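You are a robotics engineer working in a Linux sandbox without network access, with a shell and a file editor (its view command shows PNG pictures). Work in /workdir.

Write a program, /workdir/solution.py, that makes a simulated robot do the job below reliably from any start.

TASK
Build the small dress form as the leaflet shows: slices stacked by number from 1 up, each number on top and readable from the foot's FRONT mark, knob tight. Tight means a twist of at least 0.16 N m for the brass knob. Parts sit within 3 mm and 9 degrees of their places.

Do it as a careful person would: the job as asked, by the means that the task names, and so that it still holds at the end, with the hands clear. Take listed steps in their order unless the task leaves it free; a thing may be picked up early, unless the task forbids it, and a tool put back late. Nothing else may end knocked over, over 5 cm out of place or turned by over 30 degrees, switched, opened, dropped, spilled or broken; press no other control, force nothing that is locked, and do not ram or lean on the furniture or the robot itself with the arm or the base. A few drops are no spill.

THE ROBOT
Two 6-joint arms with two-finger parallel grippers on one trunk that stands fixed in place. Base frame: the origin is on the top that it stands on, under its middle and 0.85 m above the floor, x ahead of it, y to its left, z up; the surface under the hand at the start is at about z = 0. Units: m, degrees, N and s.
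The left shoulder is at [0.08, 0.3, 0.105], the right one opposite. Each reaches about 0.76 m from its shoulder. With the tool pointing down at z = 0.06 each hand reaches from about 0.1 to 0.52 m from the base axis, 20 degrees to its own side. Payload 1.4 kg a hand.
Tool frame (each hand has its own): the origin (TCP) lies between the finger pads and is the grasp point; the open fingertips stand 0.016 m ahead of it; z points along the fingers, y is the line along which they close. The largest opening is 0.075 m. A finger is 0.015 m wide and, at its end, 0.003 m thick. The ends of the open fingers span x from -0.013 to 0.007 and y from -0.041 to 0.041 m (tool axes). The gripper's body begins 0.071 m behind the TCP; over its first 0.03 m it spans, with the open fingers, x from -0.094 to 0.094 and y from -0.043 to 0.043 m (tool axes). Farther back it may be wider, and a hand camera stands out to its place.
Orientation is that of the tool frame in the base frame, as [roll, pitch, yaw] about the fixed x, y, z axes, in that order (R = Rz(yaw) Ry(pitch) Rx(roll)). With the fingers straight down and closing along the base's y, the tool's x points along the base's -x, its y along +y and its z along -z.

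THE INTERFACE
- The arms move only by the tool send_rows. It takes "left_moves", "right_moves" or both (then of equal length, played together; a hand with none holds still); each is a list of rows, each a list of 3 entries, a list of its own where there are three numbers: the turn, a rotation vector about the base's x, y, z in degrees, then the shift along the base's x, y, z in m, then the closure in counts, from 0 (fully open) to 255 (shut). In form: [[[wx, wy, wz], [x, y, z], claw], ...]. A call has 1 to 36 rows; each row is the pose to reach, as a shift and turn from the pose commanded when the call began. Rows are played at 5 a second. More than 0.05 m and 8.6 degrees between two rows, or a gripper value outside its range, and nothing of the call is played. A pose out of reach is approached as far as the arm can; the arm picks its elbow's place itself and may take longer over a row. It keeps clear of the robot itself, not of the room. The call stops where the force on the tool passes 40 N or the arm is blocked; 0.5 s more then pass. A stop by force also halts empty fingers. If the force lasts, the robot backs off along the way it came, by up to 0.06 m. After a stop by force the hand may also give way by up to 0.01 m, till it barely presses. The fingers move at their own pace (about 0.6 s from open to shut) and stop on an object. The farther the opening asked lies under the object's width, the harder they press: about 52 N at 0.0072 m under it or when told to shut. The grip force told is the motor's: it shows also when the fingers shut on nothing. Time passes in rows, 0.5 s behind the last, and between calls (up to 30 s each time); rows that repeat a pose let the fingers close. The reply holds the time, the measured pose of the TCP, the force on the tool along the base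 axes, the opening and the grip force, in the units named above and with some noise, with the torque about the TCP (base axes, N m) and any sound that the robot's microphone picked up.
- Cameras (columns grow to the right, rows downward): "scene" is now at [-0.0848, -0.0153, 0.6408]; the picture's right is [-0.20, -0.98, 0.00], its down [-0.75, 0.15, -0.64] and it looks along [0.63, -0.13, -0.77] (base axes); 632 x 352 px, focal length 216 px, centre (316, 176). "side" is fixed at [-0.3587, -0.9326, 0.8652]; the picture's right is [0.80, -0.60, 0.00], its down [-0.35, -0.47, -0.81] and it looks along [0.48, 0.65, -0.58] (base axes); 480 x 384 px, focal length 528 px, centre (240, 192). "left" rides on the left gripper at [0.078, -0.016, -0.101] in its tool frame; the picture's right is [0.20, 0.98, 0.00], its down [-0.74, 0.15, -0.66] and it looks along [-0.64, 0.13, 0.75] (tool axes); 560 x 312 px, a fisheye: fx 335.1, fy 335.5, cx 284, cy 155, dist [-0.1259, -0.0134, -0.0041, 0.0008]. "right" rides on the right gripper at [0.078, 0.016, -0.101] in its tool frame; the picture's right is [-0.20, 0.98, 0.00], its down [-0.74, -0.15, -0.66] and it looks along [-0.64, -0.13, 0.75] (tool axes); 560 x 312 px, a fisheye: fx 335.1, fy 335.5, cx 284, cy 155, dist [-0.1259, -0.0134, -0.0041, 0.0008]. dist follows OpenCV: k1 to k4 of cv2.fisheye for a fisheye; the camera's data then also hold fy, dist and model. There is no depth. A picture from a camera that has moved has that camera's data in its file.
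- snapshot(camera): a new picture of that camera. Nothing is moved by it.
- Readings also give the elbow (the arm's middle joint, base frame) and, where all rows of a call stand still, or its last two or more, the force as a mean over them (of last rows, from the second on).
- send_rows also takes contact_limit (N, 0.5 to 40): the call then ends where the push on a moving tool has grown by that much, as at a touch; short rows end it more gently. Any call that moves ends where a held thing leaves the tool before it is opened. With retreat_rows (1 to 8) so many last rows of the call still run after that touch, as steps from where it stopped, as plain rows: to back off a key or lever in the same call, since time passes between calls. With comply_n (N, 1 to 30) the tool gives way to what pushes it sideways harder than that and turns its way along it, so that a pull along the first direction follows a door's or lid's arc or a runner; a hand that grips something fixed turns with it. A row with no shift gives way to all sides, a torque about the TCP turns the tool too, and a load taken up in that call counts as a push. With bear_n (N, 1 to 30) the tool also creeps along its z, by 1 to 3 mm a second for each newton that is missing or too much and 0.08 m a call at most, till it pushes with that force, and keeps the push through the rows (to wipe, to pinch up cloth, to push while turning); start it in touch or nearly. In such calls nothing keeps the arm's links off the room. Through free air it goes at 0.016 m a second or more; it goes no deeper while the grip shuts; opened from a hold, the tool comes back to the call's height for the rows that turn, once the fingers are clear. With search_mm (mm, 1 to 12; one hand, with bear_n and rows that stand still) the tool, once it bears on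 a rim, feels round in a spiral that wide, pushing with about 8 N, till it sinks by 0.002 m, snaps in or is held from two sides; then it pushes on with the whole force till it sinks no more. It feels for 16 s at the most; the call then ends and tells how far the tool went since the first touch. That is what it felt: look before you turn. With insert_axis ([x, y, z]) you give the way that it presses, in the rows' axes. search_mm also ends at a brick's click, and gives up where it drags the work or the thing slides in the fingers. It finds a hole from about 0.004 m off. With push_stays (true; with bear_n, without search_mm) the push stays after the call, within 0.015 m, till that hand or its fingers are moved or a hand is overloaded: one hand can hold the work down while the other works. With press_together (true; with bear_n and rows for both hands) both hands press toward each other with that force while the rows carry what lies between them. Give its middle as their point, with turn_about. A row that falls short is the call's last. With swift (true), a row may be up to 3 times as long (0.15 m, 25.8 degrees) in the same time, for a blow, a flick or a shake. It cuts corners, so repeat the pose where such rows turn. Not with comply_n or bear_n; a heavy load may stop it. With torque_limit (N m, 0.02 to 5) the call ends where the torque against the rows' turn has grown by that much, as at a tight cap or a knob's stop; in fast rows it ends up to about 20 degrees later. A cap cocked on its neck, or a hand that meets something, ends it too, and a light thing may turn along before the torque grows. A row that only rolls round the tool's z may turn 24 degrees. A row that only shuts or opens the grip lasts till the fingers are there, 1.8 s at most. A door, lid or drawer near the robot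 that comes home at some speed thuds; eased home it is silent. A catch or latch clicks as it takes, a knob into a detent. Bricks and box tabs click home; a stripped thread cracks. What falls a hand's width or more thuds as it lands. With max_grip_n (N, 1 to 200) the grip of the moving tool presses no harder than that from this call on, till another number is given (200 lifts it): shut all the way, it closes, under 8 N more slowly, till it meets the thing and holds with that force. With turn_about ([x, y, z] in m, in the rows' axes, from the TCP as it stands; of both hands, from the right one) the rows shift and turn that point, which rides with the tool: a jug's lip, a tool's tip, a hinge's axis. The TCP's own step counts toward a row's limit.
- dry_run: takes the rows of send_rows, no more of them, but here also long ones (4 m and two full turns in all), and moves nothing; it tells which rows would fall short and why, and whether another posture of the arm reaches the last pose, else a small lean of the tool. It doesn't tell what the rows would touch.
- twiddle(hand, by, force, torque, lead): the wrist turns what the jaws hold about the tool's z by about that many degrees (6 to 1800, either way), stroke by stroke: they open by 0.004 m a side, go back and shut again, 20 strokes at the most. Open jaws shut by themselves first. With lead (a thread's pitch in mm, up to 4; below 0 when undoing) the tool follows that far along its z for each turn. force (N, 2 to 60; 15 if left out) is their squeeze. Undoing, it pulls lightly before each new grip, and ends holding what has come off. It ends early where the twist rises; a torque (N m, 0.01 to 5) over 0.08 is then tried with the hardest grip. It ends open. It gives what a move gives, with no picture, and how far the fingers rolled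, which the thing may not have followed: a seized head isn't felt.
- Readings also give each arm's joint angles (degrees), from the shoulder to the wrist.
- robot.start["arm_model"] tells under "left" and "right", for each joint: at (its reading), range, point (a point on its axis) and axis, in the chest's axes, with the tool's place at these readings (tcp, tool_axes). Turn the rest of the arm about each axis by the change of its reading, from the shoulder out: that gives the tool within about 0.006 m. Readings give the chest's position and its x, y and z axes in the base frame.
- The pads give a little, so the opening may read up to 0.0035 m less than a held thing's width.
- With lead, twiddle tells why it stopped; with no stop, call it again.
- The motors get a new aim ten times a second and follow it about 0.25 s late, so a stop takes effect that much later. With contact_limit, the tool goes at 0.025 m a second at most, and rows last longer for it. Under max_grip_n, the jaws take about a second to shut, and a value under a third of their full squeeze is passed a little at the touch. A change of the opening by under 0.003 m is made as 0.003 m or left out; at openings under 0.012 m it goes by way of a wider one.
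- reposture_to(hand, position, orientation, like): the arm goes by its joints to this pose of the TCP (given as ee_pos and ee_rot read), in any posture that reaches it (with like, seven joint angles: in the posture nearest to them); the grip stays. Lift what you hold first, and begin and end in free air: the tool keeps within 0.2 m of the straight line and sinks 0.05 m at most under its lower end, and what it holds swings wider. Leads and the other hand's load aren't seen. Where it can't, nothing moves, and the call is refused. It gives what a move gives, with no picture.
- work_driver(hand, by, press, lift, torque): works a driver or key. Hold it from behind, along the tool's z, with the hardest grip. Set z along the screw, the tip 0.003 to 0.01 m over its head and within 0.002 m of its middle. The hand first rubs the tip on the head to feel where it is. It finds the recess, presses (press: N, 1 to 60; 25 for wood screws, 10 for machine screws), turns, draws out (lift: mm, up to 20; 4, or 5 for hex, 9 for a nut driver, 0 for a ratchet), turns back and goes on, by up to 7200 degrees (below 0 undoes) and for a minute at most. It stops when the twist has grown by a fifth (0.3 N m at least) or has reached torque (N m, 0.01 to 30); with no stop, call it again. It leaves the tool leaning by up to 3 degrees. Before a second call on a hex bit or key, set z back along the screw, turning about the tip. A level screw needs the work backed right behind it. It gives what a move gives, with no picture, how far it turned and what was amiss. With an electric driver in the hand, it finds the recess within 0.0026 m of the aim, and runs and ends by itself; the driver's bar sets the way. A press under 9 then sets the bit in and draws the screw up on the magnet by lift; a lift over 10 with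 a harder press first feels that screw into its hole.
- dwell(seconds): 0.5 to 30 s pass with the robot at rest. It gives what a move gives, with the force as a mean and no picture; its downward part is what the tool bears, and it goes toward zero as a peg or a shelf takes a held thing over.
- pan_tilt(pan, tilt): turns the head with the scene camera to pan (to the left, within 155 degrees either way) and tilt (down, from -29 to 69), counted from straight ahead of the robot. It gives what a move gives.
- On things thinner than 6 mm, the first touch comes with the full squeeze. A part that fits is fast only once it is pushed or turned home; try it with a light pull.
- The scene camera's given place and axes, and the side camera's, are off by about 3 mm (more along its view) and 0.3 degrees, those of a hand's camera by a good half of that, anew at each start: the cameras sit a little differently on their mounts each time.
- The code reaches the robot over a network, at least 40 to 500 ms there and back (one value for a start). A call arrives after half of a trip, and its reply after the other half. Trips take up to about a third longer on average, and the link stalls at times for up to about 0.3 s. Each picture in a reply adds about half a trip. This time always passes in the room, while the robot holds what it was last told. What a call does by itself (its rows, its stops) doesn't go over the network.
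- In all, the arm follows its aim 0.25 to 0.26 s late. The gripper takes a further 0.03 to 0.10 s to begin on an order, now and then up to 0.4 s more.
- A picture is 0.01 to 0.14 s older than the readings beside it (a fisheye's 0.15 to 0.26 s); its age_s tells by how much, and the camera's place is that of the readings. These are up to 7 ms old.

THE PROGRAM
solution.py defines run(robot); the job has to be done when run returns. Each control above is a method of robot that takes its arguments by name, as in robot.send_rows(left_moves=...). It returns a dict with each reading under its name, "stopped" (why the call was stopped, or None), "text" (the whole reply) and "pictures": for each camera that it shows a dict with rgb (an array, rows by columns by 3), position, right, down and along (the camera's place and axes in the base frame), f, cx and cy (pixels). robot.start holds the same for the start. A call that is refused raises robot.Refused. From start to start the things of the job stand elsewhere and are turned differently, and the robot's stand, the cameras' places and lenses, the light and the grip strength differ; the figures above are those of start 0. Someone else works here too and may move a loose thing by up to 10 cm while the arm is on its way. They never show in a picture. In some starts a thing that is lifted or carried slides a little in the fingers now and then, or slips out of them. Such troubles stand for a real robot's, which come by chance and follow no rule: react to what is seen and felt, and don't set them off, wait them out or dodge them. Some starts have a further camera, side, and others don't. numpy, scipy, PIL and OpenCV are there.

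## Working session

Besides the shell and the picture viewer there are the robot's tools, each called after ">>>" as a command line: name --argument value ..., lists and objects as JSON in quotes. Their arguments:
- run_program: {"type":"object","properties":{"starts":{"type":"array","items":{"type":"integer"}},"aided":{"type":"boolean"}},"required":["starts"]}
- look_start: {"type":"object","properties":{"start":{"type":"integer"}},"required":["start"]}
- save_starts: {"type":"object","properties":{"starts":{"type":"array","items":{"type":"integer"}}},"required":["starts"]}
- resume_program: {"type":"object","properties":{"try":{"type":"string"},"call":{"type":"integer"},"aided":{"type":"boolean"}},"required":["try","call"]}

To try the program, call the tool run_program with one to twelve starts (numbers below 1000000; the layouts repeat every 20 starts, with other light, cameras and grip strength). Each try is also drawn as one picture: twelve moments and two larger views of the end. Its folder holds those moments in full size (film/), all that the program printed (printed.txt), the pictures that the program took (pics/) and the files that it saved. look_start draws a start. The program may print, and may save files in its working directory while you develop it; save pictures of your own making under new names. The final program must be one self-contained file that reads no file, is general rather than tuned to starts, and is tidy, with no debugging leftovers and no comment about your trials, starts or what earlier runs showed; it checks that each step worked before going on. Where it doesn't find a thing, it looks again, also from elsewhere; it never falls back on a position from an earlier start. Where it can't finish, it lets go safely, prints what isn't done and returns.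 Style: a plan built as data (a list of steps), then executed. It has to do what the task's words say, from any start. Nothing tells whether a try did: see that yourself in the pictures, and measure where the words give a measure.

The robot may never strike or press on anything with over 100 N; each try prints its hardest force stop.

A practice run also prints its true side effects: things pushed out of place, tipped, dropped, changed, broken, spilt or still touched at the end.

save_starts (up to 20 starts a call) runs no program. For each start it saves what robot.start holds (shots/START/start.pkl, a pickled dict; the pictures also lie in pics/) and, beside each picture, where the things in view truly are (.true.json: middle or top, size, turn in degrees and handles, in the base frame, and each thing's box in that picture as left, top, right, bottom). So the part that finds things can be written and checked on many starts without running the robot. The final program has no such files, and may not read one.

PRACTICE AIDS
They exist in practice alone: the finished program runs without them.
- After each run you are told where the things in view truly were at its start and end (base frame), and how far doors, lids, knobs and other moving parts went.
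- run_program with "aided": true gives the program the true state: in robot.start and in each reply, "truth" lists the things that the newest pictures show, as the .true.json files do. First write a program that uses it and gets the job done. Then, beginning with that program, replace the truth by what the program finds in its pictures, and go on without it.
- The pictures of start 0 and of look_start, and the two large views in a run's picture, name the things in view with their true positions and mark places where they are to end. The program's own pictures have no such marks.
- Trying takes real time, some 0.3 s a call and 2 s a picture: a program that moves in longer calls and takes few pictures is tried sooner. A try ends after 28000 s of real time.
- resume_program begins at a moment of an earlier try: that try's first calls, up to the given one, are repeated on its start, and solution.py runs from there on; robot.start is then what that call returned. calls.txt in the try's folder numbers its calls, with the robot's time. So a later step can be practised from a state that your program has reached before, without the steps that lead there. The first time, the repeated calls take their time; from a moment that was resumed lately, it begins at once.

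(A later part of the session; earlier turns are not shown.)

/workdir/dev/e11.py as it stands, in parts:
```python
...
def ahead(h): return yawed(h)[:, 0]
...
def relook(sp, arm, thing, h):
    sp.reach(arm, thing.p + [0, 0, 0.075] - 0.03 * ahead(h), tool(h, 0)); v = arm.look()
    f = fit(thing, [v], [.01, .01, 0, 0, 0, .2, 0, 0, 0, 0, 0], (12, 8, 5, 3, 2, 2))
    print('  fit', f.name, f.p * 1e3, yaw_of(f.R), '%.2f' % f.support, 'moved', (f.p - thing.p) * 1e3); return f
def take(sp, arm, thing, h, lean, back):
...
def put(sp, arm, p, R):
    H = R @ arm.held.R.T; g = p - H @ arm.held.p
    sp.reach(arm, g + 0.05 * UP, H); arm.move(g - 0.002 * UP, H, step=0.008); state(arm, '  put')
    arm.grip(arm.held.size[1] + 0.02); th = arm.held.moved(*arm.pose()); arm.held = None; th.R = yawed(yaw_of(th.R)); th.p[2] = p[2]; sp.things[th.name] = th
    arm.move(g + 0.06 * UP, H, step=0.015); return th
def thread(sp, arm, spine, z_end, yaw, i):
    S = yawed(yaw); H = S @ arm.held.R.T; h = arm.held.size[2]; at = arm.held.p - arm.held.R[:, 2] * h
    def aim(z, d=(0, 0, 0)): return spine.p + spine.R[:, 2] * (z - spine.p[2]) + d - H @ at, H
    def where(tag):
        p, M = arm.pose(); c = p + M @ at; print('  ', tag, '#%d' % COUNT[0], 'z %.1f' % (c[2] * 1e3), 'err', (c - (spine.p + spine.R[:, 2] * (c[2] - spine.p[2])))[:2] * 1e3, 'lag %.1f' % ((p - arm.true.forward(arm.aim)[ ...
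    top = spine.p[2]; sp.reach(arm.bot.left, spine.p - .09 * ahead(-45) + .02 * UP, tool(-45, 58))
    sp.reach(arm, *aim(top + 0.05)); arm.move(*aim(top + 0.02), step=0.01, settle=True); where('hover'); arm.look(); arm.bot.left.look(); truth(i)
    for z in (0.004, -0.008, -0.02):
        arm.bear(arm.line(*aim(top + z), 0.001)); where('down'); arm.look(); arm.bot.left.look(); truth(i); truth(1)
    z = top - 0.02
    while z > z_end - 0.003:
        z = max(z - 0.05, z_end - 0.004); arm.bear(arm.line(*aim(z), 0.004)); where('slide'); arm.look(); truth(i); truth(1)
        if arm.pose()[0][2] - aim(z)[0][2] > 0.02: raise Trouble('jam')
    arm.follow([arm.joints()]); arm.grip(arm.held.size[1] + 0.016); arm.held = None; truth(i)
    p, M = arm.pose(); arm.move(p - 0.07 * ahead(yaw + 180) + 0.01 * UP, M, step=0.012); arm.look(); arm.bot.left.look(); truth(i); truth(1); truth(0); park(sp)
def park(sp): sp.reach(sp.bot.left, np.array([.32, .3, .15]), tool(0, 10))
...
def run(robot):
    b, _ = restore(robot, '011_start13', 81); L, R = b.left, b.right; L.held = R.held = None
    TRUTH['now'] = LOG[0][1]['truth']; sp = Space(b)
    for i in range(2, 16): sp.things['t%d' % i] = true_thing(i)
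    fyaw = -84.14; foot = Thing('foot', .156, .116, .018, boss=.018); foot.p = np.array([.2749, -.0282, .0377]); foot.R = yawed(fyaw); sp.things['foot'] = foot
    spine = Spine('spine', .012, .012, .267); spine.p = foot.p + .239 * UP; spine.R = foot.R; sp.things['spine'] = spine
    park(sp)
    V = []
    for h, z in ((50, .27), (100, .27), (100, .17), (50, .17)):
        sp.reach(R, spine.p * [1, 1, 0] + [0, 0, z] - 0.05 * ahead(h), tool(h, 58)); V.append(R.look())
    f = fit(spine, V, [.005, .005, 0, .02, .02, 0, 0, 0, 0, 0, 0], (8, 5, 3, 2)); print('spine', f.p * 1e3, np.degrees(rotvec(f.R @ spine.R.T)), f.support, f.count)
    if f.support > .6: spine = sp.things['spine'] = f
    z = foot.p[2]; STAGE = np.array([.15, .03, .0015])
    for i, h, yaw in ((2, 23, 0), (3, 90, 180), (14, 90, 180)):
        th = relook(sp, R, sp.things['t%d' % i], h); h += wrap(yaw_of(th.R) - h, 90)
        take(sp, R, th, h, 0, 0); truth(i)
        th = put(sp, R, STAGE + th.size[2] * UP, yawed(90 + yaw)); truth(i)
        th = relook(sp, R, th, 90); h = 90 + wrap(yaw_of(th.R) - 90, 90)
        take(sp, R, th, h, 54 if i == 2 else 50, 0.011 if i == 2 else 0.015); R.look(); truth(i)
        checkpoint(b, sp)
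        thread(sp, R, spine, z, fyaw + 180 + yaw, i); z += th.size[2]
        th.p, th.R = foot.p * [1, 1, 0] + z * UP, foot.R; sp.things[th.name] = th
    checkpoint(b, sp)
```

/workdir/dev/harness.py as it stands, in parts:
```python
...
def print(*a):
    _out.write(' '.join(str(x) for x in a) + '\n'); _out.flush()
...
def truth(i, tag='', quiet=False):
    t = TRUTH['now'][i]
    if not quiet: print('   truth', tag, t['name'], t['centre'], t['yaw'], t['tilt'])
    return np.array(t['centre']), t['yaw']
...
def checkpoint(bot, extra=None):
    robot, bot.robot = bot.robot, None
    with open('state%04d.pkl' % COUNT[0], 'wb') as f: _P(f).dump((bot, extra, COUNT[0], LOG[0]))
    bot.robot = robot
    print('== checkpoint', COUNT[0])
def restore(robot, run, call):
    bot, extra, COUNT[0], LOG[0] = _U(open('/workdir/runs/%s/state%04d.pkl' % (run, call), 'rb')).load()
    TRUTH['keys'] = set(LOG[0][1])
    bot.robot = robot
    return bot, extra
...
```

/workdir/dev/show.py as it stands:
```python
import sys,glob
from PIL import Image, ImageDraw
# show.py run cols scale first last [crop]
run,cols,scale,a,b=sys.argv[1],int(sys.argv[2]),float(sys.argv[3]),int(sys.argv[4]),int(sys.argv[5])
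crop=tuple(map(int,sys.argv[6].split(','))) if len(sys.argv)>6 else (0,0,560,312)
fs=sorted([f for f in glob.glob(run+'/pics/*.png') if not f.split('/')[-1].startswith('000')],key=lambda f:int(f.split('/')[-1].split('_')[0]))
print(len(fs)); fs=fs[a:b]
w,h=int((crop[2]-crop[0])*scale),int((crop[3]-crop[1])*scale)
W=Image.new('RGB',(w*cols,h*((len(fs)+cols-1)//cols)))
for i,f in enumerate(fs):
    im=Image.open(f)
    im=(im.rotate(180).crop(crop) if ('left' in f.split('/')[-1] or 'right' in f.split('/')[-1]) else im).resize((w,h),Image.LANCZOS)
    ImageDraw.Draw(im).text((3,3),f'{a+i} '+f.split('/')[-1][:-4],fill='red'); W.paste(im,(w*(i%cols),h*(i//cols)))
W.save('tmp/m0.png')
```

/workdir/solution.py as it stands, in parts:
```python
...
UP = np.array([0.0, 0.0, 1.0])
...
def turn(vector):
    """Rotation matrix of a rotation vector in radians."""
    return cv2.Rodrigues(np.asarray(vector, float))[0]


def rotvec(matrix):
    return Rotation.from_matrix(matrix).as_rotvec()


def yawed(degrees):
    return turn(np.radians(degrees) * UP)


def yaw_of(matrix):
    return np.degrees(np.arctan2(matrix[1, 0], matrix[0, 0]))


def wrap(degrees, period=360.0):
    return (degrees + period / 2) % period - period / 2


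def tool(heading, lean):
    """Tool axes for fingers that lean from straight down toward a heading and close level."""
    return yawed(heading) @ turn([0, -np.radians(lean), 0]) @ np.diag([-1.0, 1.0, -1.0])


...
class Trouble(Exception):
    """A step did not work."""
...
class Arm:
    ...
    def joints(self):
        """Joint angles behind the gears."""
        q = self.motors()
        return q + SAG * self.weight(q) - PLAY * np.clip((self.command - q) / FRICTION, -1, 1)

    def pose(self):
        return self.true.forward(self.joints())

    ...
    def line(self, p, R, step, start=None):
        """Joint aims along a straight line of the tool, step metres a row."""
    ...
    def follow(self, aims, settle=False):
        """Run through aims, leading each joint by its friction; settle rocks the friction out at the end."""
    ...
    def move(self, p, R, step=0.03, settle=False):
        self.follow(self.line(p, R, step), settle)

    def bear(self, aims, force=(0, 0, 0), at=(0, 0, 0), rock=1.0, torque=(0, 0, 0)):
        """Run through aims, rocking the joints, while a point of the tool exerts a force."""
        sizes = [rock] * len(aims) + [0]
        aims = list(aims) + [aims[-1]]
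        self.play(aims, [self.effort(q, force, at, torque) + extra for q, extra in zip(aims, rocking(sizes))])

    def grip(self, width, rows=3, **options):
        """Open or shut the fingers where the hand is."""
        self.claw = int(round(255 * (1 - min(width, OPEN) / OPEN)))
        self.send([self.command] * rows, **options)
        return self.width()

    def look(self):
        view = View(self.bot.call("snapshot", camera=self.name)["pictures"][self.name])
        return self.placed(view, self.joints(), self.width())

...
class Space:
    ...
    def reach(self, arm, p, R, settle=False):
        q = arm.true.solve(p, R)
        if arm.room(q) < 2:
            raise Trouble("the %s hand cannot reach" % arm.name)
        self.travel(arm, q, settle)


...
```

View /workdir/tmp/m0.png

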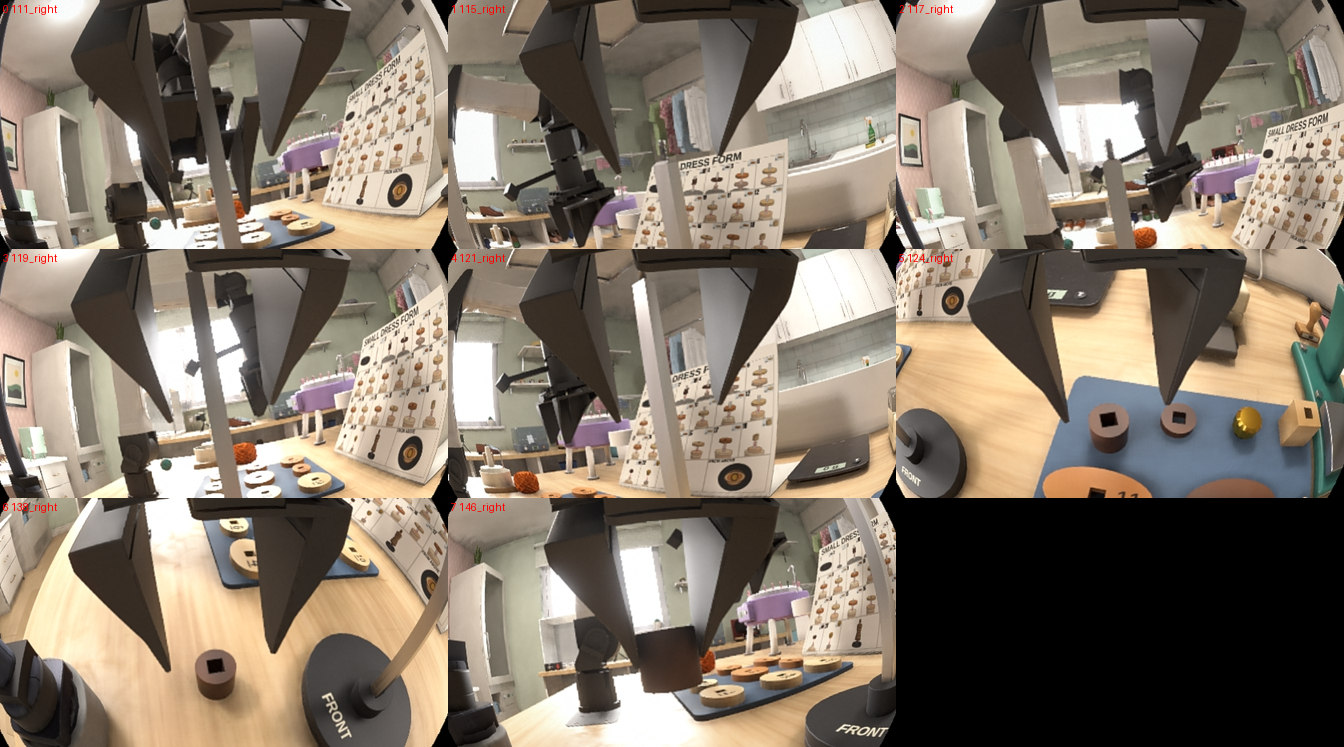

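```bash
cd /workdir && python3 - <<'EOF'
s=open('dev/e11.py').read()
s=s.replace("sp.reach(arm, *aim(top + 0.05)); arm.move","p, _ = aim(top + 0.045); sp.reach(arm, p - 0.03 * ahead(yaw_of(H @ tool(0, 0).T)), yawed(-25) @ H); arm.move(*aim(top + 0.025), step=0.015); arm.move")
s=s.replace("p - 0.07 * ahead(yaw + 180)","p - 0.07 * ahead(96)")
a=s.index("    b, _ = restore"); e=s.index("    z = foot.p[2]; STAGE")
s=s[:a]+"""    b, sp = restore(robot, '012_start13', 111); L, R = b.left, b.right
    TRUTH['now'] = LOG[0][1]['truth']; foot, spine, fyaw = sp.things['foot'], sp.things['spine'], -84.14
"""+s[e:]
a=s.index("        th = relook(sp, R, sp.things"); e=s.index("        thread(sp, R, spine, z")
s=s[:a]+"        if i == 2: th = copy.copy(R.held)\n        else:\n"+''.join('    '+l+'\n' for l in s[a:e].splitlines())+s[e:]
open('dev/e12.py','w').write(s)
EOF
cat src/*.py dev/harness.py dev/e12.py > solution.py
```

```text
(no output)
```

>>> resume_program --try "012_start13" --call 111 --aided true

```text
start 13: the program ran to its end; ended at 472 s after 69 calls; force stops 0; side effects: df hem is still touched; picture: runs/013_start13/film.png
truly, at the start (base frame, m): dress form foot middle [0.274, -0.029, 0.018], turned -84.0 degrees; square spine middle [0.39, -0.427, 0.142], turned -90.0 degrees; thick column middle [0.364, -0.231, 0.023], turned 23.0 degrees; oval hem plate middle [0.305, -0.347, 0.013], turned -90.0 degrees; plywood slice middle [0.305, 0.289, 0.014], turned -90.0 degrees; plywood slice middle [0.222, -0.414, 0.014], turned -90.0 degrees; plywood slice middle [0.388, 0.38, 0.014], turned -90.0 degrees; plywood slice middle [0.222, 0.187, 0.014], turned -90.0 degrees; plywood slice middle [0.222, -0.317, 0.014], turned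 -90.0 degrees; plywood slice middle [0.222, 0.276, 0.014], turned -90.0 degrees; plywood slice middle [0.305, 0.389, 0.014], turned -90.0 degrees; plywood slice middle [0.305, 0.185, 0.014], turned -90.0 degrees; plywood slice middle [0.222, -0.225, 0.014], turned -90.0 degrees; plywood slice middle [0.388, 0.189, 0.014], turned -90.0 degrees; plywood slice middle [0.305, -0.234, 0.014], turned -90.0 degrees; plywood slice middle [0.222, 0.374, 0.014], turned -90.0 degrees
truly, at the end (base frame, m): dress form foot middle [0.274, -0.029, 0.018], turned -84.0 degrees; square spine middle [0.276, -0.023, 0.142], turned 6.0 degrees; thick column middle [0.275, -0.028, 0.051], turned 96.0 degrees; oval hem plate middle [0.277, -0.016, 0.268], turned -81.0 degrees; plywood slice middle [0.305, 0.289, 0.014], turned -90.0 degrees; plywood slice middle [0.222, -0.415, 0.014], turned -90.0 degrees; plywood slice middle [0.388, 0.38, 0.014], turned -90.0 degrees; plywood slice middle [0.222, 0.187, 0.014], turned -90.0 degrees; plywood slice middle [0.222, -0.318, 0.014], turned -90.0 degrees; plywood slice middle [0.222, 0.276, 0.014], turned -90.0 degrees; plywood slice middle [0.305, 0.389, 0.014], turned -90.0 degrees; plywood slice middle [0.305, 0.185, 0.014], turned -90.0 degrees; plywood slice middle [0.222, -0.225, 0.014], turned -90.0 degrees; plywood slice middle [0.388, 0.189, 0.014], turned -90.0 degrees; plywood slice middle [0.305, -0.234, 0.014], turned -90.0 degrees; plywood slice middle [0.222, 0.374, 0.014], turned -90.0 degrees
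```

```bash
cd /workdir && cat runs/013*/out.txt | cut -c1-200
```

```text
   hover #115 z 296.2 err [-0.46  0.76] lag -0.5 turn [-0.02  0.13  0.01] F [1.6, 0.5, 1.9] w 0.0308
   truth  thick column [0.275, -0.027, 0.31] 95.0 0
   down #118 z 280.3 err [ 0.44 -0.61] lag -0.3 turn [-0.49  0.45 -0.26] F [2.0, 0.2, 2.3] w 0.0308
   truth  thick column [0.275, -0.027, 0.294] 95.0 1
   truth  square spine [0.274, -0.029, 0.142] 6.0 0
   down #121 z 265.4 err [1.13 0.33] lag -3.1 turn [-0.73  0.74 -0.13] F [1.8, 0.3, 2.0] w 0.0308
   truth  thick column [0.276, -0.027, 0.28] 95.0 1
   truth  square spine [0.274, -0.029, 0.142] 6.0 0
   down #124 z 256.7 err [ 0.4  -0.68] lag 0.1 turn [-0.61  0.57 -0.19] F [1.7, 0.2, 1.3] w 0.0308
   truth  thick column [0.275, -0.028, 0.271] 95.0 1
   truth  square spine [0.274, -0.028, 0.142] 6.0 0
   slide #127 z 204.8 err [-0.42 -0.73] lag -1.8 turn [-0.73  0.75 -0.13] F [1.2, 0.6, 0.5] w 0.0308
   truth  thick column [0.274, -0.028, 0.219] 95.0 1
   truth  square spine [0.274, -0.028, 0.142] 5.0 0
   slide #129 z 154.3 err [-0.33 -0.91] lag -2.3 turn [-0.85  0.74 -0.24] F [1.7, 0.0, 0.6] w 0.0308
   truth  thick column [0.274, -0.029, 0.169] 95.0 1
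   truth  square spine [0.274, -0.029, 0.142] 5.0 0
   slide #131 z 112.3 err [ 0.48 -0.49] lag 5.6 turn [ 0.1  -0.26 -0.12] F [0.1, 0.5, 1.2] w 0.0308
   truth  thick column [0.274, -0.028, 0.126] 95.0 0
   truth  square spine [0.274, -0.028, 0.142] 5.0 0
   slide #133 z 62.4 err [ 0.91 -0.35] lag 5.7 turn [ 0.01 -0.36 -0.2 ] F [0.6, -0.4, 1.3] w 0.0308
   truth  thick column [0.274, -0.028, 0.077] 95.0 0
   truth  square spine [0.274, -0.028, 0.142] 5.0 1
   slide #135 z 38.8 err [ 1.1  -0.25] lag 5.1 turn [ 0.03 -0.61 -0.22] F [-0.9, -0.8, 0.6] w 0.0308
   truth  thick column [0.274, -0.029, 0.053] 95.0 1
   truth  square spine [0.274, -0.029, 0.142] 5.0 0
   truth  thick column [0.274, -0.029, 0.051] 95.0 0
   truth  thick column [0.274, -0.029, 0.051] 95.0 0
   truth  square spine [0.274, -0.029, 0.142] 5.0 0
   truth  dress form foot [0.274, -0.029, 0.018] -84.0 0
  fit t3 [ 304.3  -346.99   19.  ] -89.90071927892502 0.92 moved [-0.7   0.01  0.  ]
  at #148 t 400.2 right at [ 304.   -346.82   28.04] err [-0.3   0.18  0.04] [ 0.06 -0.12  0.05] F [-0.6, 0.4, 1.0] [0.02, 0.04, 0.01] w 0.0748 0.1
  shut #149 t 401.9 right at [ 303.99 -346.95   28.04] err [-0.31  0.04  0.04] [ 0.06 -0.12  0.04] F [-1.7, 1.2, 2.6] [0.07, -0.03, 0.0] w 0.0575 56.8
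  held [ 0.05 -0.29  9.04] [-0.12  0.06  0.04]
   truth  oval hem plate [0.305, -0.347, 0.072] -90.0 0
  put #152 t 413.4 right at [148.16  31.78  21.07] err [-1.81  1.74  3.53] [ 0.52 -0.03  0.46] F [-0.3, -1.3, 1.0] [-0.01, 0.03, 0.04] w 0.0575 57.3
   truth  oval hem plate [0.147, 0.031, 0.005] -90.0 0
  fit t3 [148.89  32.16  10.5 ] -89.76635134707068 0.97 moved [ 0.18 -0.15  0.  ]
  at #160 t 430.9 right at [147.86  17.08  18.  ] err [-1.1  -0.07 -0.38] [-0.29  0.03  0.11] F [-0.7, -0.3, 1.4] [-0.04, 0.02, -0.01] w 0.0745 0.1
  shut #161 t 432.6 right at [148.01  17.17  18.  ] err [-0.94  0.02 -0.38] [-0.18  0.03  0.1 ] F [-0.2, -0.2, 1.8] [-0.03, 0.01, 0.05] w 0.0568 57.0
  held [-3.93 -0.97 16.28] [ 0.03 99.82  0.12]
   truth  oval hem plate [0.147, 0.031, 0.064] -89.0 0
== checkpoint 163
   hover #167 z 296.0 err [0.28 0.68] lag -0.6 turn [-0.13  0.01 -0.07] F [1.6, 0.4, 0.8] w 0.0568
   truth  oval hem plate [0.275, -0.026, 0.299] -84.0 0
   down #170 z 279.0 err [ 0.89 -0.79] lag -1.5 turn [-0.73  0.76 -0.31] F [1.2, 0.3, 1.2] w 0.0568
   truth  oval hem plate [0.275, -0.027, 0.282] -84.0 1
   truth  square spine [0.274, -0.029, 0.142] 5.0 0
   down #173 z 267.7 err [-0.09 -0.78] lag -0.9 turn [-0.62  0.77 -0.19] F [1.7, 1.4, 1.5] w 0.0568
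   truth  oval hem plate [0.274, -0.027, 0.271] -84.0 1
   truth  square spine [0.274, -0.029, 0.142] 5.0 0
   down #176 z 262.5 err [1.92 2.15] lag 5.8 turn [ 0.29 -0.2  -0.07] F [2.4, 0.0, 5.5] w 0.0568
   truth  oval hem plate [0.277, -0.024, 0.266] -84.0 1
   truth  square spine [0.275, -0.028, 0.142] 5.0 1
   slide #179 z 261.0 err [ 3.4  11.81] lag 52.1 turn [ 8.38 -7.31  1.49] F [-0.7, -5.2, 12.4] w 0.0568
   truth  oval hem plate [0.277, -0.016, 0.268] -81.0 12
   truth  square spine [0.276, -0.023, 0.142] 6.0 3
Traceback (most recent call last):
  File "solution.py", line 724, in run
    try: f(robot)
         ~^^^^^^^
  File "solution.py", line 792, in run
    thread(sp, R, spine, z, fyaw + 180 + yaw, i); z += th.size[2]
    ~~~~~~^^^^^^^^^^^^^^^^^^^^^^^^^^^^^^^^^^^^^^
  File "solution.py", line 774, in thread
    if arm.pose()[0][2] - aim(z)[0][2] > 0.02: raise Trouble('jam')
                                               ^^^^^^^^^^^^^^^^^^^^
<run_path>.Trouble: jam
```

```bash
cd /workdir && ls runs/013*/pics | grep png | tr '\n' ' '; python3 dev/show.py runs/013_start13 4 1.75 18 28 190,110,380,290
```

```text
147_right.png 153_right.png 154_left.png 156_right.png 157_left.png 159_right.png 160_left.png 163_right.png 164_left.png 166_right.png 168_right.png 170_right.png 172_right.png 174_right.png 179_right.png 180_left.png 183_right.png 196_right.png 204_right.png 210_right.png 211_left.png 213_right.png 214_left.png 216_right.png 217_left.png 219_right.png 220_left.png 223_right.png 28
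```

View /workdir/tmp/m0.png

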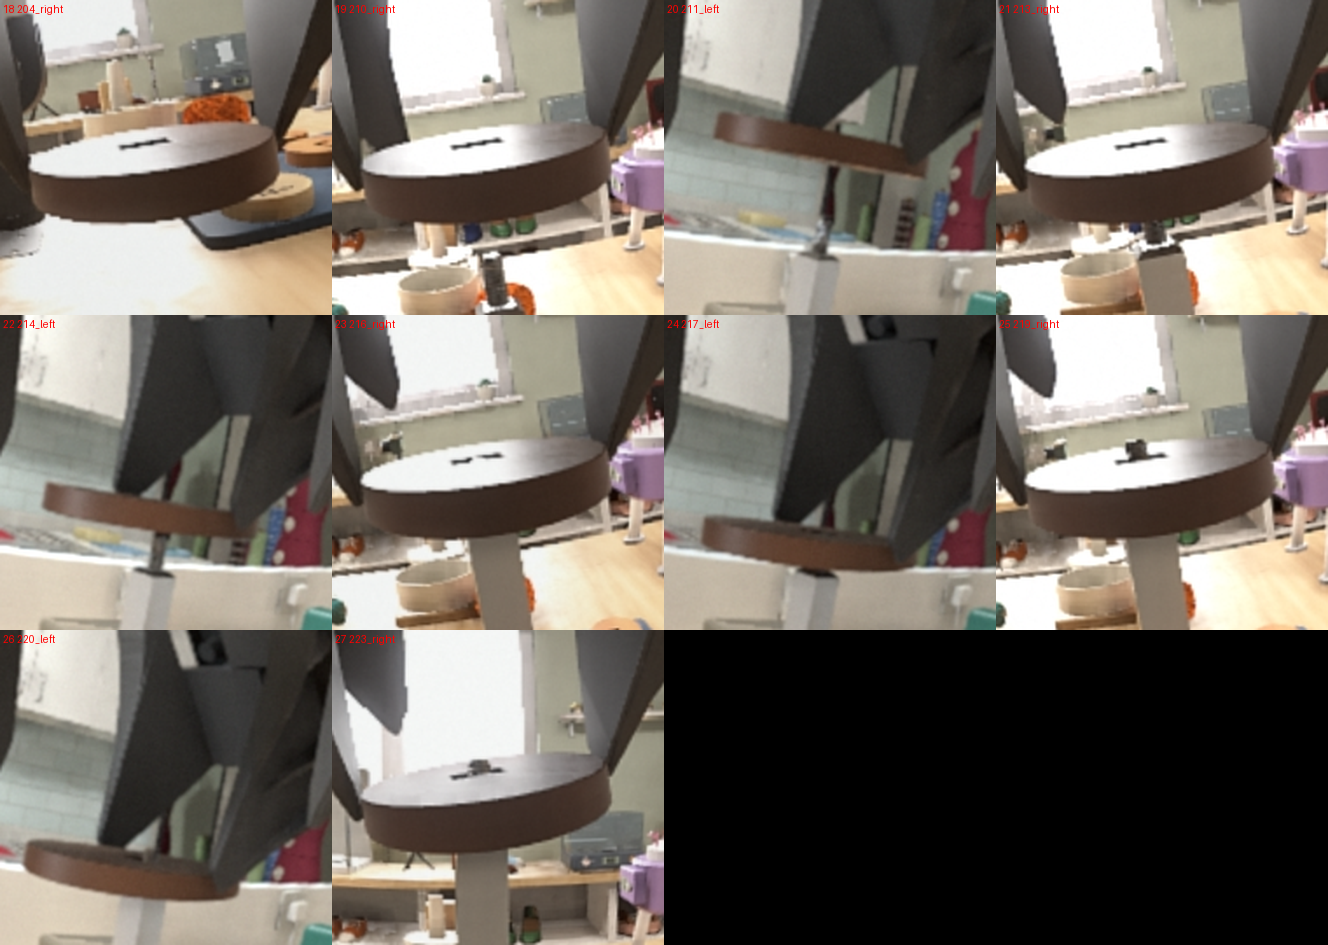

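```bash
cd /workdir && cat > dev/e13.py <<'EOF'
def ahead(h): return yawed(h)[:, 0]
@guarded
def run(robot):
    b, sp = restore(robot, '013_start13', 163); L, R = b.left, b.right; arm = R
    TRUTH['now'] = LOG[0][1]['truth']; foot, spine, fyaw = sp.things['foot'], sp.things['spine'], -84.14
    F = yawed(fyaw + 180); top = np.array([.2752, -.0282, .2625]); H0 = yawed(fyaw) @ arm.held.R.T; at = arm.held.p - arm.held.R[:, 2] * arm.held.size[2]
    def aim(d, tilt=(0, 0)):
        H = F @ turn(np.radians([tilt[0], tilt[1], 0])) @ F.T @ H0
        return top + F @ np.array(d) * 1e-3 - H @ at, H
    def where():
        p, M = arm.pose(); return F.T @ (p + M @ at - top) * 1e3
    def tr():
        a, s = TRUTH['now'][3], TRUTH['now'][1]; return (np.array(a['centre']) * 1e3 - [274, -29, 266]).round(), a['tilt'], (np.array(s['centre'][:2]) * 1e3 - [274, -29]).round(), s['tilt']
    sp.reach(L, top - .09 * ahead(-45) + .02 * UP, tool(-45, 58))
    p, _ = aim([-30, 0, 55]); sp.reach(arm, p, yawed(-20) @ H0); arm.move(*aim([-1, 0, 22]), step=.015, settle=True); arm.look(); L.look()
    arm.bear(arm.line(*aim([-1, 0, 6]), .002))
    for o in [(-1.5, 0), (-4, 0), (-3, 0), (-2, 0), (-1, 0), (0, 0), (1, 0), (-1.5, -2.5), (-1.5, -1.5), (-1.5, 1.5), (-1.5, 2.5), (-3, -1.5), (0, 1.5)]:
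        arm.move(*aim([*o, 4]), step=.003, settle=True); w0 = where(); L.look(); t0 = tr()
        arm.bear(arm.line(*aim([*o, -1]), .0008)); w1 = where()
        arm.bear([arm.aim] * 12, [0, 0, -1.2], at); w2 = where(); L.look()
        print('plain', o, w0, w1, w2, 'IN ' if w2[2] < -3.5 else 'OUT', t0, tr())
        arm.bear(arm.line(*aim([*o, 7]), .0012))
    checkpoint(b, sp)
    for o in [(-1.5, 0), (-3.5, 0), (.5, 0), (-1.5, -2), (-1.5, 2), (0, 1.5), (-3, -1.5), (0, -1.5), (-3, 1.5)]:
        o = np.array([*o, 0]); T = (8, -8)
        arm.move(*aim(o + [-2, -2, 5], T), step=.005, settle=True); w0 = where()
        arm.bear(arm.line(*aim(o + [-2, -2, -3], T), .001)); w1 = where()
        arm.bear(arm.line(*aim(o + [5, 5, -4], T), .0007), F @ [0, 0, -.5], at); w2 = where(); L.look(); t0 = tr()
        arm.bear(arm.line(*aim(o + [2, 2, -7]), .002), F @ [0, 0, -.5], at); w3 = where(); L.look()
        print('tilt', o, w0, w1, w2, w3, 'IN ' if w3[2] < -3.5 else 'OUT', t0, tr())
        arm.bear(arm.line(*aim(o + [0, 0, 8]), .0012))
    checkpoint(b, sp)
EOF
cat src/*.py dev/harness.py dev/e13.py > solution.py
```

```text
(no output)
```

>>> resume_program --try "013_start13" --call 163 --aided true

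```text
start 13: the program ran to its end; ended at 846 s after 147 calls; force stops 0; side effects: df hem is still touched; picture: runs/014_start13/film.png
truly, at the start (base frame, m): dress form foot middle [0.274, -0.029, 0.018], turned -84.0 degrees; square spine middle [0.39, -0.427, 0.142], turned -90.0 degrees; thick column middle [0.364, -0.231, 0.023], turned 23.0 degrees; oval hem plate middle [0.305, -0.347, 0.013], turned -90.0 degrees; plywood slice middle [0.305, 0.289, 0.014], turned -90.0 degrees; plywood slice middle [0.222, -0.414, 0.014], turned -90.0 degrees; plywood slice middle [0.388, 0.38, 0.014], turned -90.0 degrees; plywood slice middle [0.222, 0.187, 0.014], turned -90.0 degrees; plywood slice middle [0.222, -0.317, 0.014], turned -90.0 degrees; plywood slice middle [0.222, 0.276, 0.014], turned -90.0 degrees; plywood slice middle [0.305, 0.389, 0.014], turned -90.0 degrees; plywood slice middle [0.305, 0.185, 0.014], turned -90.0 degrees; plywood slice middle [0.222, -0.225, 0.014], turned -90.0 degrees; plywood slice middle [0.388, 0.189, 0.014], turned -90.0 degrees; plywood slice middle [0.305, -0.234, 0.014], turned -90.0 degrees; plywood slice middle [0.222, 0.374, 0.014], turned -90.0 degrees
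truly, at the end (base frame, m): dress form foot middle [0.274, -0.029, 0.018], turned -84.0 degrees; square spine middle [0.275, -0.029, 0.142], turned 6.0 degrees; thick column middle [0.274, -0.029, 0.051], turned 96.0 degrees; oval hem plate middle [0.272, -0.028, 0.273], turned -84.0 degrees; plywood slice middle [0.305, 0.289, 0.014], turned -90.0 degrees; plywood slice middle [0.222, -0.415, 0.014], turned -90.0 degrees; plywood slice middle [0.388, 0.38, 0.014], turned -90.0 degrees; plywood slice middle [0.222, 0.187, 0.014], turned -90.0 degrees; plywood slice middle [0.222, -0.318, 0.014], turned -90.0 degrees; plywood slice middle [0.222, 0.276, 0.014], turned -90.0 degrees; plywood slice middle [0.305, 0.389, 0.014], turned -90.0 degrees; plywood slice middle [0.305, 0.185, 0.014], turned -90.0 degrees; plywood slice middle [0.222, -0.225, 0.014], turned -90.0 degrees; plywood slice middle [0.388, 0.189, 0.014], turned -90.0 degrees; plywood slice middle [0.305, -0.234, 0.014], turned -90.0 degrees; plywood slice middle [0.222, 0.374, 0.014], turned -90.0 degrees
```

```bash
cd /workdir && cat runs/014*/out.txt | sed 's/array//g; s/  */ /g' | cut -c1-220
```

```text
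plain (-1.5, 0) [-1.56 0.61 3.88] [-2.54 -0.07 -1.76] [-4. -0.52 -5.14] IN (([-1., 1., 4.]), 0, ([0., 0.]), 0) (([ 0., -1., -5.]), 1, ([ 0., -1.]), 0)
plain (-4, 0) [-3.71 1.11 4.47] [-4.62 -0.17 -3.03] [-5.69 0.08 -5.66] IN (([-1., -2., 4.]), 0, ([0., 0.]), 0) (([ 0., -3., -6.]), 1, ([ 0., -2.]), 1)
plain (-3, 0) [-4.37 0.11 4.79] [-3.49 0.59 -0.07] [-5.93 -0.8 -5.25] IN (([-1., -2., 5.]), 0, ([0., 0.]), 0) (([ 1., -3., -5.]), 1, ([ 0., -2.]), 1)
plain (-2, 0) [-1.78 -0.15 2.93] [-2.02 -0.25 -1.71] [-3.83 0.24 -7. ] IN (([0., 0., 3.]), 0, ([0., 0.]), 0) (([ 0., -2., -7.]), 1, ([ 0., -1.]), 0)
plain (-1, 0) [-1.5 -0.43 4.06] [-2.11 -0.45 -1.33] [-3.88 0.28 -6.92] IN (([0., 1., 4.]), 0, ([0., 0.]), 0) (([ 0., -2., -7.]), 1, ([ 0., -1.]), 0)
plain (0, 0) [-0.53 -0.72 2.74] [-0.9 -0.13 -1.39] [-2.71 -0.22 -6.5 ] IN (([0., 2., 3.]), 0, ([0., 0.]), 0) (([ 0., 0., -7.]), 1, ([0., 0.]), 0)
plain (1, 0) [-0.46 -1.29 4.05] [-0.07 -0.47 -1.86] [-1.68 -0.85 -6.08] IN (([0., 3., 4.]), 0, ([0., 0.]), 0) (([ 0., 1., -6.]), 1, ([0., 1.]), 0)
plain (-1.5, -2.5) [-2.31 -1.72 3.97] [-1.65 -1.91 -2.47] [-4.01 -2.32 -6.92] IN (([1., 0., 4.]), 0, ([0., 0.]), 0) (([ 2., -1., -7.]), 1, ([1., 0.]), 0)
plain (-1.5, -1.5) [-1.59 -1.37 3.31] [-2.36 -1.52 -1.12] [-4.05 -0.89 -6.92] IN (([2., 0., 3.]), 0, ([0., 0.]), 0) (([ 1., -2., -7.]), 2, ([ 1., -1.]), 0)
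plain (-1.5, 1.5) [-1.64 0.99 2.61] [-1.64 0.51 -1.76] [-3.69 1.3 -7.01] IN (([-1., 0., 2.]), 0, ([0., 0.]), 0) (([-1., -1., -7.]), 1, ([-1., -1.]), 0)
plain (-1.5, 2.5) [-1.22 2.66 3.03] [-0.89 2.49 0.15] [-1.37 1.18 -0.08] OUT (([-3., 1., 3.]), 0, ([0., 0.]), 0) (([-2., 1., 0.]), 0, ([1., 0.]), 0)
plain (-3, -1.5) [-2.01 -0.77 4.05] [-2.89 -1.81 -3.05] [-4.77 -0.67 -5.97] IN (([1., 0., 4.]), 0, ([0., 0.]), 0) (([ 0., -2., -6.]), 1, ([ 0., -1.]), 1)
plain (0, 1.5) [-0.27 0.74 2.36] [-0.63 0.51 -1.28] [-2.41 1.24 -6.57] IN (([-1., 2., 2.]), 0, ([0., 0.]), 0) (([-1., 0., -7.]), 1, ([-1., 0.]), 0)
== checkpoint 247
tilt [-1.5 0. 0. ] [-3.23 -2.21 4.92] [-3.12 -1.97 -5.49] [-0.69 0.91 -5.77] [ 0.27 1.4 -14.1 ] IN (([-1., 1., -6.]), 10, ([-1., 1.]), 0) (([ -1., 2., -14.]), 1, ([0., 1.]), 1)
tilt [-3.5 0. 0. ] [-4.82 -0.93 3.8 ] [-5.14 -2.92 -2.73] [ 0.08 1.59 -5.92] [ -1.27 1.04 -16.12] IN (([-1., 1., -6.]), 10, ([-1., 1.]), 1) (([ -1., 1., -16.]), 2, ([0., 0.]), 0)
tilt [0.5 0. 0. ] [-0.81 -2.03 4.42] [-0.55 -3.03 -5.56] [ 3.47 1.71 -5.78] [ 2.33 1.97 -13.41] IN (([-2., 5., -6.]), 10, ([-1., 3.]), 1) (([ -2., 4., -14.]), 2, ([-1., 2.]), 1)
tilt [-1.5 -2. 0. ] [-2.59 -4.06 5.34] [-2.65 -4.73 -5.74] [ 1.19 -1.81 -6.04] [ 0.68 -0.96 -13.97] IN (([ 2., 3., -6.]), 10, ([1., 2.]), 1) (([ 1., 3., -14.]), 2, ([1., 1.]), 1)
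tilt [-1.5 2. 0. ] [-3.1 -0.75 4.2 ] [-3.42 -0.29 -4.57] [ 2.54 2.77 -5.7 ] [ 0.75 3.96 -11.29] IN (([-3., 4., -6.]), 10, ([-1., 2.]), 1) (([ -4., 2., -12.]), 2, ([-2., 1.]), 1)
tilt [0. 1.5 0. ] [-1.35 -1.09 5.09] [-0.91 -0.44 -5.58] [ 3.25 2.71 -5.35] [ 2.38 3.28 -10.94] IN (([-3., 5., -5.]), 10, ([-2., 3.]), 1) (([ -3., 4., -11.]), 2, ([-1., 2.]), 1)
tilt [-3. -1.5 0. ] [-4.44 -4.11 4.03] [-3.83 -3.99 -4.33] [ 1.01 -0.17 -5.79] [ -0.34 0.49 -13.64] IN (([ 1., 3., -6.]), 10, ([0., 2.]), 1) (([ 0., 1., -14.]), 2, ([0., 1.]), 0)
tilt [ 0. -1.5 0. ] [-1.28 -4.19 4.17] [-0.2 -3.61 -5.11] [ 3.25 -0.94 -6.15] [ 2.8 0.19 -12.15] IN (([ 1., 5., -6.]), 9, ([0., 3.]), 1) (([ 0., 5., -12.]), 2, ([0., 2.]), 1)
tilt [-3. 1.5 0. ] [-4.3 -0.29 3.28] [-4.06 -1.32 -3.11] [ 1.49 1.9 -5.64] [ 0.3 3.45 -13.18] IN (([-2., 3., -6.]), 10, ([-1., 2.]), 1) (([ -3., 1., -14.]), 2, ([-1., 1.]), 1)
== checkpoint 310
```

```bash
cd /workdir && python3 - <<'EOF'
s=open('dev/e11.py').read()
a=s.index("def thread("); 
s=s[:a]+'''def thread(sp, arm, top, z_end, yaw, i):
    F = yawed(96); H = yawed(yaw) @ arm.held.R.T; at = arm.held.p - arm.held.R[:, 2] * arm.held.size[2]
    def aim(d): return top + F @ np.array(d) * 1e-3 - H @ at, H
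    def where():
        p, M = arm.pose(); return F.T @ (p + M @ at - top) * 1e3
    def tr():
        a, s = TRUTH['now'][i], TRUTH['now'][1]; return (np.array(a['centre']) * 1e3 - [274, -29, 0]).round(), a['yaw'], a['tilt'], (np.array(s['centre'][:2]) * 1e3 - [274, -29]).round(), s['tilt']
    p, _ = aim([-30, 0, 55]); sp.reach(arm, p, yawed(-20) @ H); arm.move(*aim([-1, 0, 22]), step=.015, settle=True); arm.look(); print('hover', where(), tr())
    arm.bear(arm.line(*aim([-1, 0, 4]), .002))
    arm.bear(arm.line(*aim([-1, 0, -1]), .0008)); w1 = where()
    arm.bear([arm.aim] * 12, [0, 0, -1.2], at); w2 = where(); arm.look(); print('enter', w1, w2, tr())
    if w2[2] > -3.5: raise Trouble('out')
    z = -7; end = (z_end - top[2]) * 1e3
    while z > end:
        z = max(z - 40, end - 2); arm.bear(arm.line(*aim([-1, 0, z]), 0.004)); w = where(); arm.look(); print('  slide', z, w, arm.bot.reading['right_force'], tr())
        if w[2] - z > 15: raise Trouble('jam')
    arm.bear([arm.aim] * 8, [0, 0, -1.2], at); arm.look(); print('  press', end, where(), tr())
    arm.follow([arm.joints()]); arm.grip(arm.held.size[1] + 0.016); arm.held = None
    p, M = arm.pose(); arm.move(p - 0.07 * ahead(96) + 0.01 * UP, M, step=0.012); arm.look(); print('  free', tr())
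@guarded
def run(robot):
    b, sp = restore(robot, '013_start13', 163); L, R = b.left, b.right
    TRUTH['now'] = LOG[0][1]['truth']; foot, spine, fyaw = sp.things['foot'], sp.things['spine'], -84.14
    top = np.array([.2752, -.0282, .2625]); spine.p = top; z = foot.p[2] + .030; STAGE = np.array([.15, .03, .0015])
    for i, A, h in ((3, R, 90), (4, L, -90), (14, R, 90), (9, L, -90), (10, L, -90)):
        if i == 3: th = copy.copy(R.held)
        else:
            th = relook(sp, A, sp.things['t%d' % i], h); h += wrap(yaw_of(th.R) - h, 90)
            if A is L: sp.reach(R, np.array([.25, -.28, .17]), tool(10, 10))
            take(sp, A, th, h, 0, 0); truth(i)
            th = put(sp, A, STAGE + th.size[2] * UP, yawed(-90)); truth(i)
            if A is L: sp.reach(L, np.array([.3, .3, .15]), tool(0, 10))
            th = relook(sp, R, th, 90); h = 90 + wrap(yaw_of(th.R) - 90, 90)
            take(sp, R, th, h, 50, 0.015); R.look(); truth(i)
        thread(sp, R, top, z, fyaw, i); z += th.size[2]
        th.p, th.R = foot.p * [1, 1, 0] + z * UP, foot.R; sp.things[th.name] = th
        checkpoint(b, sp)
'''
open('dev/e14.py','w').write(s)
EOF
cat src/*.py dev/harness.py dev/e14.py > solution.py
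```

```text
(no output)
```

>>> resume_program --try "013_start13" --call 163 --aided true

```text
start 13: the program ran to its end; ended at 569 s after 55 calls; force stops 0; side effects: df spine is still touched; picture: runs/015_start13/film.png
truly, at the start (base frame, m): dress form foot middle [0.274, -0.029, 0.018], turned -84.0 degrees; square spine middle [0.39, -0.427, 0.142], turned -90.0 degrees; thick column middle [0.364, -0.231, 0.023], turned 23.0 degrees; oval hem plate middle [0.305, -0.347, 0.013], turned -90.0 degrees; plywood slice middle [0.305, 0.289, 0.014], turned -90.0 degrees; plywood slice middle [0.222, -0.414, 0.014], turned -90.0 degrees; plywood slice middle [0.388, 0.38, 0.014], turned -90.0 degrees; plywood slice middle [0.222, 0.187, 0.014], turned -90.0 degrees; plywood slice middle [0.222, -0.317, 0.014], turned -90.0 degrees; plywood slice middle [0.222, 0.276, 0.014], turned -90.0 degrees; plywood slice middle [0.305, 0.389, 0.014], turned -90.0 degrees; plywood slice middle [0.305, 0.185, 0.014], turned -90.0 degrees; plywood slice middle [0.222, -0.225, 0.014], turned -90.0 degrees; plywood slice middle [0.388, 0.189, 0.014], turned -90.0 degrees; plywood slice middle [0.305, -0.234, 0.014], turned -90.0 degrees; plywood slice middle [0.222, 0.374, 0.014], turned -90.0 degrees
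truly, at the end (base frame, m): dress form foot middle [0.274, -0.029, 0.018], turned -84.0 degrees; square spine middle [0.275, -0.024, 0.142], turned 6.0 degrees; thick column middle [0.274, -0.028, 0.051], turned 96.0 degrees; oval hem plate middle [0.274, -0.027, 0.071], turned -84.0 degrees; plywood slice middle [0.146, 0.071, 0.006], turned -88.0 degrees; plywood slice middle [0.222, -0.415, 0.014], turned -90.0 degrees; plywood slice middle [0.388, 0.38, 0.014], turned -90.0 degrees; plywood slice middle [0.222, 0.186, 0.014], turned -90.0 degrees; plywood slice middle [0.222, -0.318, 0.014], turned -90.0 degrees; plywood slice middle [0.222, 0.275, 0.014], turned -90.0 degrees; plywood slice middle [0.305, 0.388, 0.014], turned -90.0 degrees; plywood slice middle [0.305, 0.185, 0.014], turned -90.0 degrees; plywood slice middle [0.222, -0.225, 0.014], turned -90.0 degrees; plywood slice middle [0.388, 0.189, 0.014], turned -90.0 degrees; plywood slice middle [0.305, -0.234, 0.014], turned -90.0 degrees; plywood slice middle [0.222, 0.374, 0.014], turned -90.0 degrees
```

```bash
cd /workdir && cat runs/015*/out.txt | sed 's/array//g; s/  */ /g' | cut -c1-200
```

```text
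hover [-1.06 0.41 21.51] (([ -1., 1., 287.]), -84.0, 0, ([0., 0.]), 0)
enter [-1.53 -1.29 -2.02] [-2.57 1.43 -6.51] (([ -1., -1., 259.]), -84.0, 1, ([-1., 0.]), 0)
 slide -47 [ -0.77 0.61 -46.73] [1.8, 0.5, 1.7] (([ -1., 2., 220.]), -83.0, 1, ([0., 1.]), 0)
 slide -87 [ -1.1 0.91 -87.84] [0.8, 0.2, 0.5] (([ -1., 1., 178.]), -84.0, 1, ([0., 0.]), 0)
 slide -127 [ -0.93 2.45 -129.47] [1.6, -0.6, -0.4] (([ -2., 0., 137.]), -84.0, 1, ([-2., 0.]), 1)
 slide -167 [ -0.82 0.91 -162.33] [-0.2, -0.5, 0.4] (([ -1., 1., 103.]), -83.0, 1, ([-2., 1.]), 1)
 slide -196.80000000000004 [ 0.04 0.61 -192.57] [1.8, -0.2, 1.8] (([ 0., 1., 73.]), -84.0, 0, ([0., 3.]), 1)
 press -194.80000000000004 [ -1.28 0.48 -195.37] (([-1., 1., 71.]), -84.0, 0, ([-2., 2.]), 1)
 free (([-1., 1., 71.]), -84.0, 0, ([-1., 2.]), 1)
== checkpoint 186
 fit t4 [304.54 289.61 21.5 ] -90.21737160762055 1.00 moved [0.54 0.61 0. ]
 at #193 t 499.2 left at [306.13 289.75 28.18] err [0.59 0.15 0.68] [ 0.2 -0.21 -0.03] F [-0.5, 1.3, 0.7] [0.01, 0.04, 0.0] w 0.075 0.1
 shut #194 t 500.9 left at [305.93 289.37 27.98] err [ 0.38 -0.24 0.48] [ 0.2 -0.21 -0.05] F [-0.9, 0.0, 1.3] [0.02, 0.03, 0.0] w 0.0566 56.9
 held [ 0.21 -1.41 6.48] [ 0.21 -0.21 -0.05]
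 truth plywood slice [0.306, 0.288, 0.073] -90.0 0
 put #197 t 510.0 left at [148.04 28.53 21.06] err [-2.91 -1.24 3.08] [-0.4 0.3 -0.2] F [-0.5, 0.1, 4.0] [0.07, -0.07, -0.02] w 0.0566 57.1
 truth plywood slice [0.149, 0.026, 0.006] -90.0 0
 fit t4 [149.05 27.52 13.5 ] -90.67775703491697 0.98 moved [ 1.03 -0.21 0. ]
 at #206 t 539.9 right at [147.52 12.78 18.82] err [-2.35 0.27 0.44] [-0.25 0.08 0.25] F [0.3, -1.7, 1.6] [-0.06, 0.06, 0.0] w 0.0748 0.0
 shut #207 t 542.0 right at [148.6 13.24 19.33] err [-1.27 0.74 0.95] [ 0.05 -0.06 0.06] F [-0.5, -0.5, 1.9] [-0.01, 0.02, 0.01] w 0.0 43.4
 held [-4.7 -0.29 14.69] [ -0.06 100.05 0.07]
 truth plywood slice [0.146, 0.071, 0.006] -88.0 0
hover [-0.43 1.03 24.7 ] (([-128., 100., 6.]), -88.0, 0, ([-1., 2.]), 1)
enter [-0.94 0.35 -1.39] [-1.9 1.48 -4.55] (([-128., 100., 6.]), -88.0, 0, ([-1., 2.]), 1)
 slide -47 [ 3.34 -4.07 -16.51] [1.4, -5.2, 9.7] (([-128., 100., 6.]), -88.0, 0, ([1., 5.]), 3)
Traceback (most recent call last):
 File "solution.py", line 724, in run
 try: f(robot)
 ~^^^^^^^
 File "solution.py", line 796, in run
 thread(sp, R, top, z, fyaw, i); z += th.size[2]
 ~~~~~~^^^^^^^^^^^^^^^^^^^^^^^^
 File "solution.py", line 777, in thread
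 if w[2] - z > 15: raise Trouble('jam')
 ^^^^^^^^^^^^^^^^^^^^
<run_path>.Trouble: jam
```

```bash
cd /workdir && cat > dev/e15.py <<'EOF'
def ahead(h): return yawed(h)[:, 0]
@guarded
def run(robot):
    b, sp = restore(robot, '015_start13', 186); L, R = b.left, b.right
    TRUTH['now'] = LOG[0][1]['truth']; foot, spine = sp.things['foot'], sp.things['spine']
    R.grip(0.045)
    for lean in (50, 52):
        base = np.array([.2745, -.0275, .10])
        R.move(base - .035 * ahead(96), tool(96, lean), step=.012, settle=True)
        for d in (20, 16, 13, 10, 7, 4, 1, -2, -5):
            R.bear(R.line(base - d * 1e-3 * ahead(96), tool(96, lean), .0005)); R.look(); p, M = R.pose()
            print(lean, d, ((p - base) @ ahead(96) * 1e3).round(1), np.degrees(rotvec(M @ tool(96, lean).T)), b.reading['right_force'], TRUTH['now'][1]['centre'], TRUTH['now'][1]['tilt'])
    R.move(base - .09 * ahead(96), tool(96, 52), step=.012)
    for lean in (30, 50, 56, 60):
        S = np.array([.15, .03, 0]); z0 = {30: 26, 50: 24, 56: 32, 60: 42}[lean]
        sp.reach(R, S + [0, 0, .07], tool(90, lean)); R.move(S + [0, 0, z0 * 1e-3], tool(90, lean), step=.01, settle=True)
        for z in range(z0, z0 - 20, -3):
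            R.bear(R.line(S + [0, 0, z * 1e-3], tool(90, lean), .0005)); p, M = R.pose()
            print('table', lean, z, (p - S) * 1e3, np.degrees(rotvec(M @ tool(90, lean).T)), b.reading['right_force'])
        R.move(S + [0, 0, .07], tool(90, lean), step=.01)
EOF
cat src/*.py dev/harness.py dev/e15.py > solution.py
```

```text
(no output)
```

>>> resume_program --try "015_start13" --call 186 --aided true

```text
start 13: the program ran to its end; ended at 656 s after 80 calls; force stops 0; side effects: none; picture: runs/016_start13/film.png
truly, at the start (base frame, m): dress form foot middle [0.274, -0.029, 0.018], turned -84.0 degrees; square spine middle [0.39, -0.427, 0.142], turned -90.0 degrees; thick column middle [0.364, -0.231, 0.023], turned 23.0 degrees; oval hem plate middle [0.305, -0.347, 0.013], turned -90.0 degrees; plywood slice middle [0.305, 0.289, 0.014], turned -90.0 degrees; plywood slice middle [0.222, -0.414, 0.014], turned -90.0 degrees; plywood slice middle [0.388, 0.38, 0.014], turned -90.0 degrees; plywood slice middle [0.222, 0.187, 0.014], turned -90.0 degrees; plywood slice middle [0.222, -0.317, 0.014], turned -90.0 degrees; plywood slice middle [0.222, 0.276, 0.014], turned -90.0 degrees; plywood slice middle [0.305, 0.389, 0.014], turned -90.0 degrees; plywood slice middle [0.305, 0.185, 0.014], turned -90.0 degrees; plywood slice middle [0.222, -0.225, 0.014], turned -90.0 degrees; plywood slice middle [0.388, 0.189, 0.014], turned -90.0 degrees; plywood slice middle [0.305, -0.234, 0.014], turned -90.0 degrees; plywood slice middle [0.222, 0.374, 0.014], turned -90.0 degrees
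truly, at the end (base frame, m): dress form foot middle [0.274, -0.029, 0.018], turned -84.0 degrees; square spine middle [0.274, -0.029, 0.142], turned 6.0 degrees; thick column middle [0.274, -0.029, 0.051], turned 96.0 degrees; oval hem plate middle [0.274, -0.029, 0.071], turned -84.0 degrees; plywood slice middle [0.305, 0.289, 0.014], turned -90.0 degrees; plywood slice middle [0.222, -0.415, 0.014], turned -90.0 degrees; plywood slice middle [0.388, 0.38, 0.014], turned -90.0 degrees; plywood slice middle [0.222, 0.187, 0.014], turned -90.0 degrees; plywood slice middle [0.222, -0.318, 0.014], turned -90.0 degrees; plywood slice middle [0.222, 0.276, 0.014], turned -90.0 degrees; plywood slice middle [0.305, 0.389, 0.014], turned -90.0 degrees; plywood slice middle [0.305, 0.185, 0.014], turned -90.0 degrees; plywood slice middle [0.222, -0.225, 0.014], turned -90.0 degrees; plywood slice middle [0.388, 0.189, 0.014], turned -90.0 degrees; plywood slice middle [0.305, -0.234, 0.014], turned -90.0 degrees; plywood slice middle [0.222, 0.374, 0.014], turned -90.0 degrees
```

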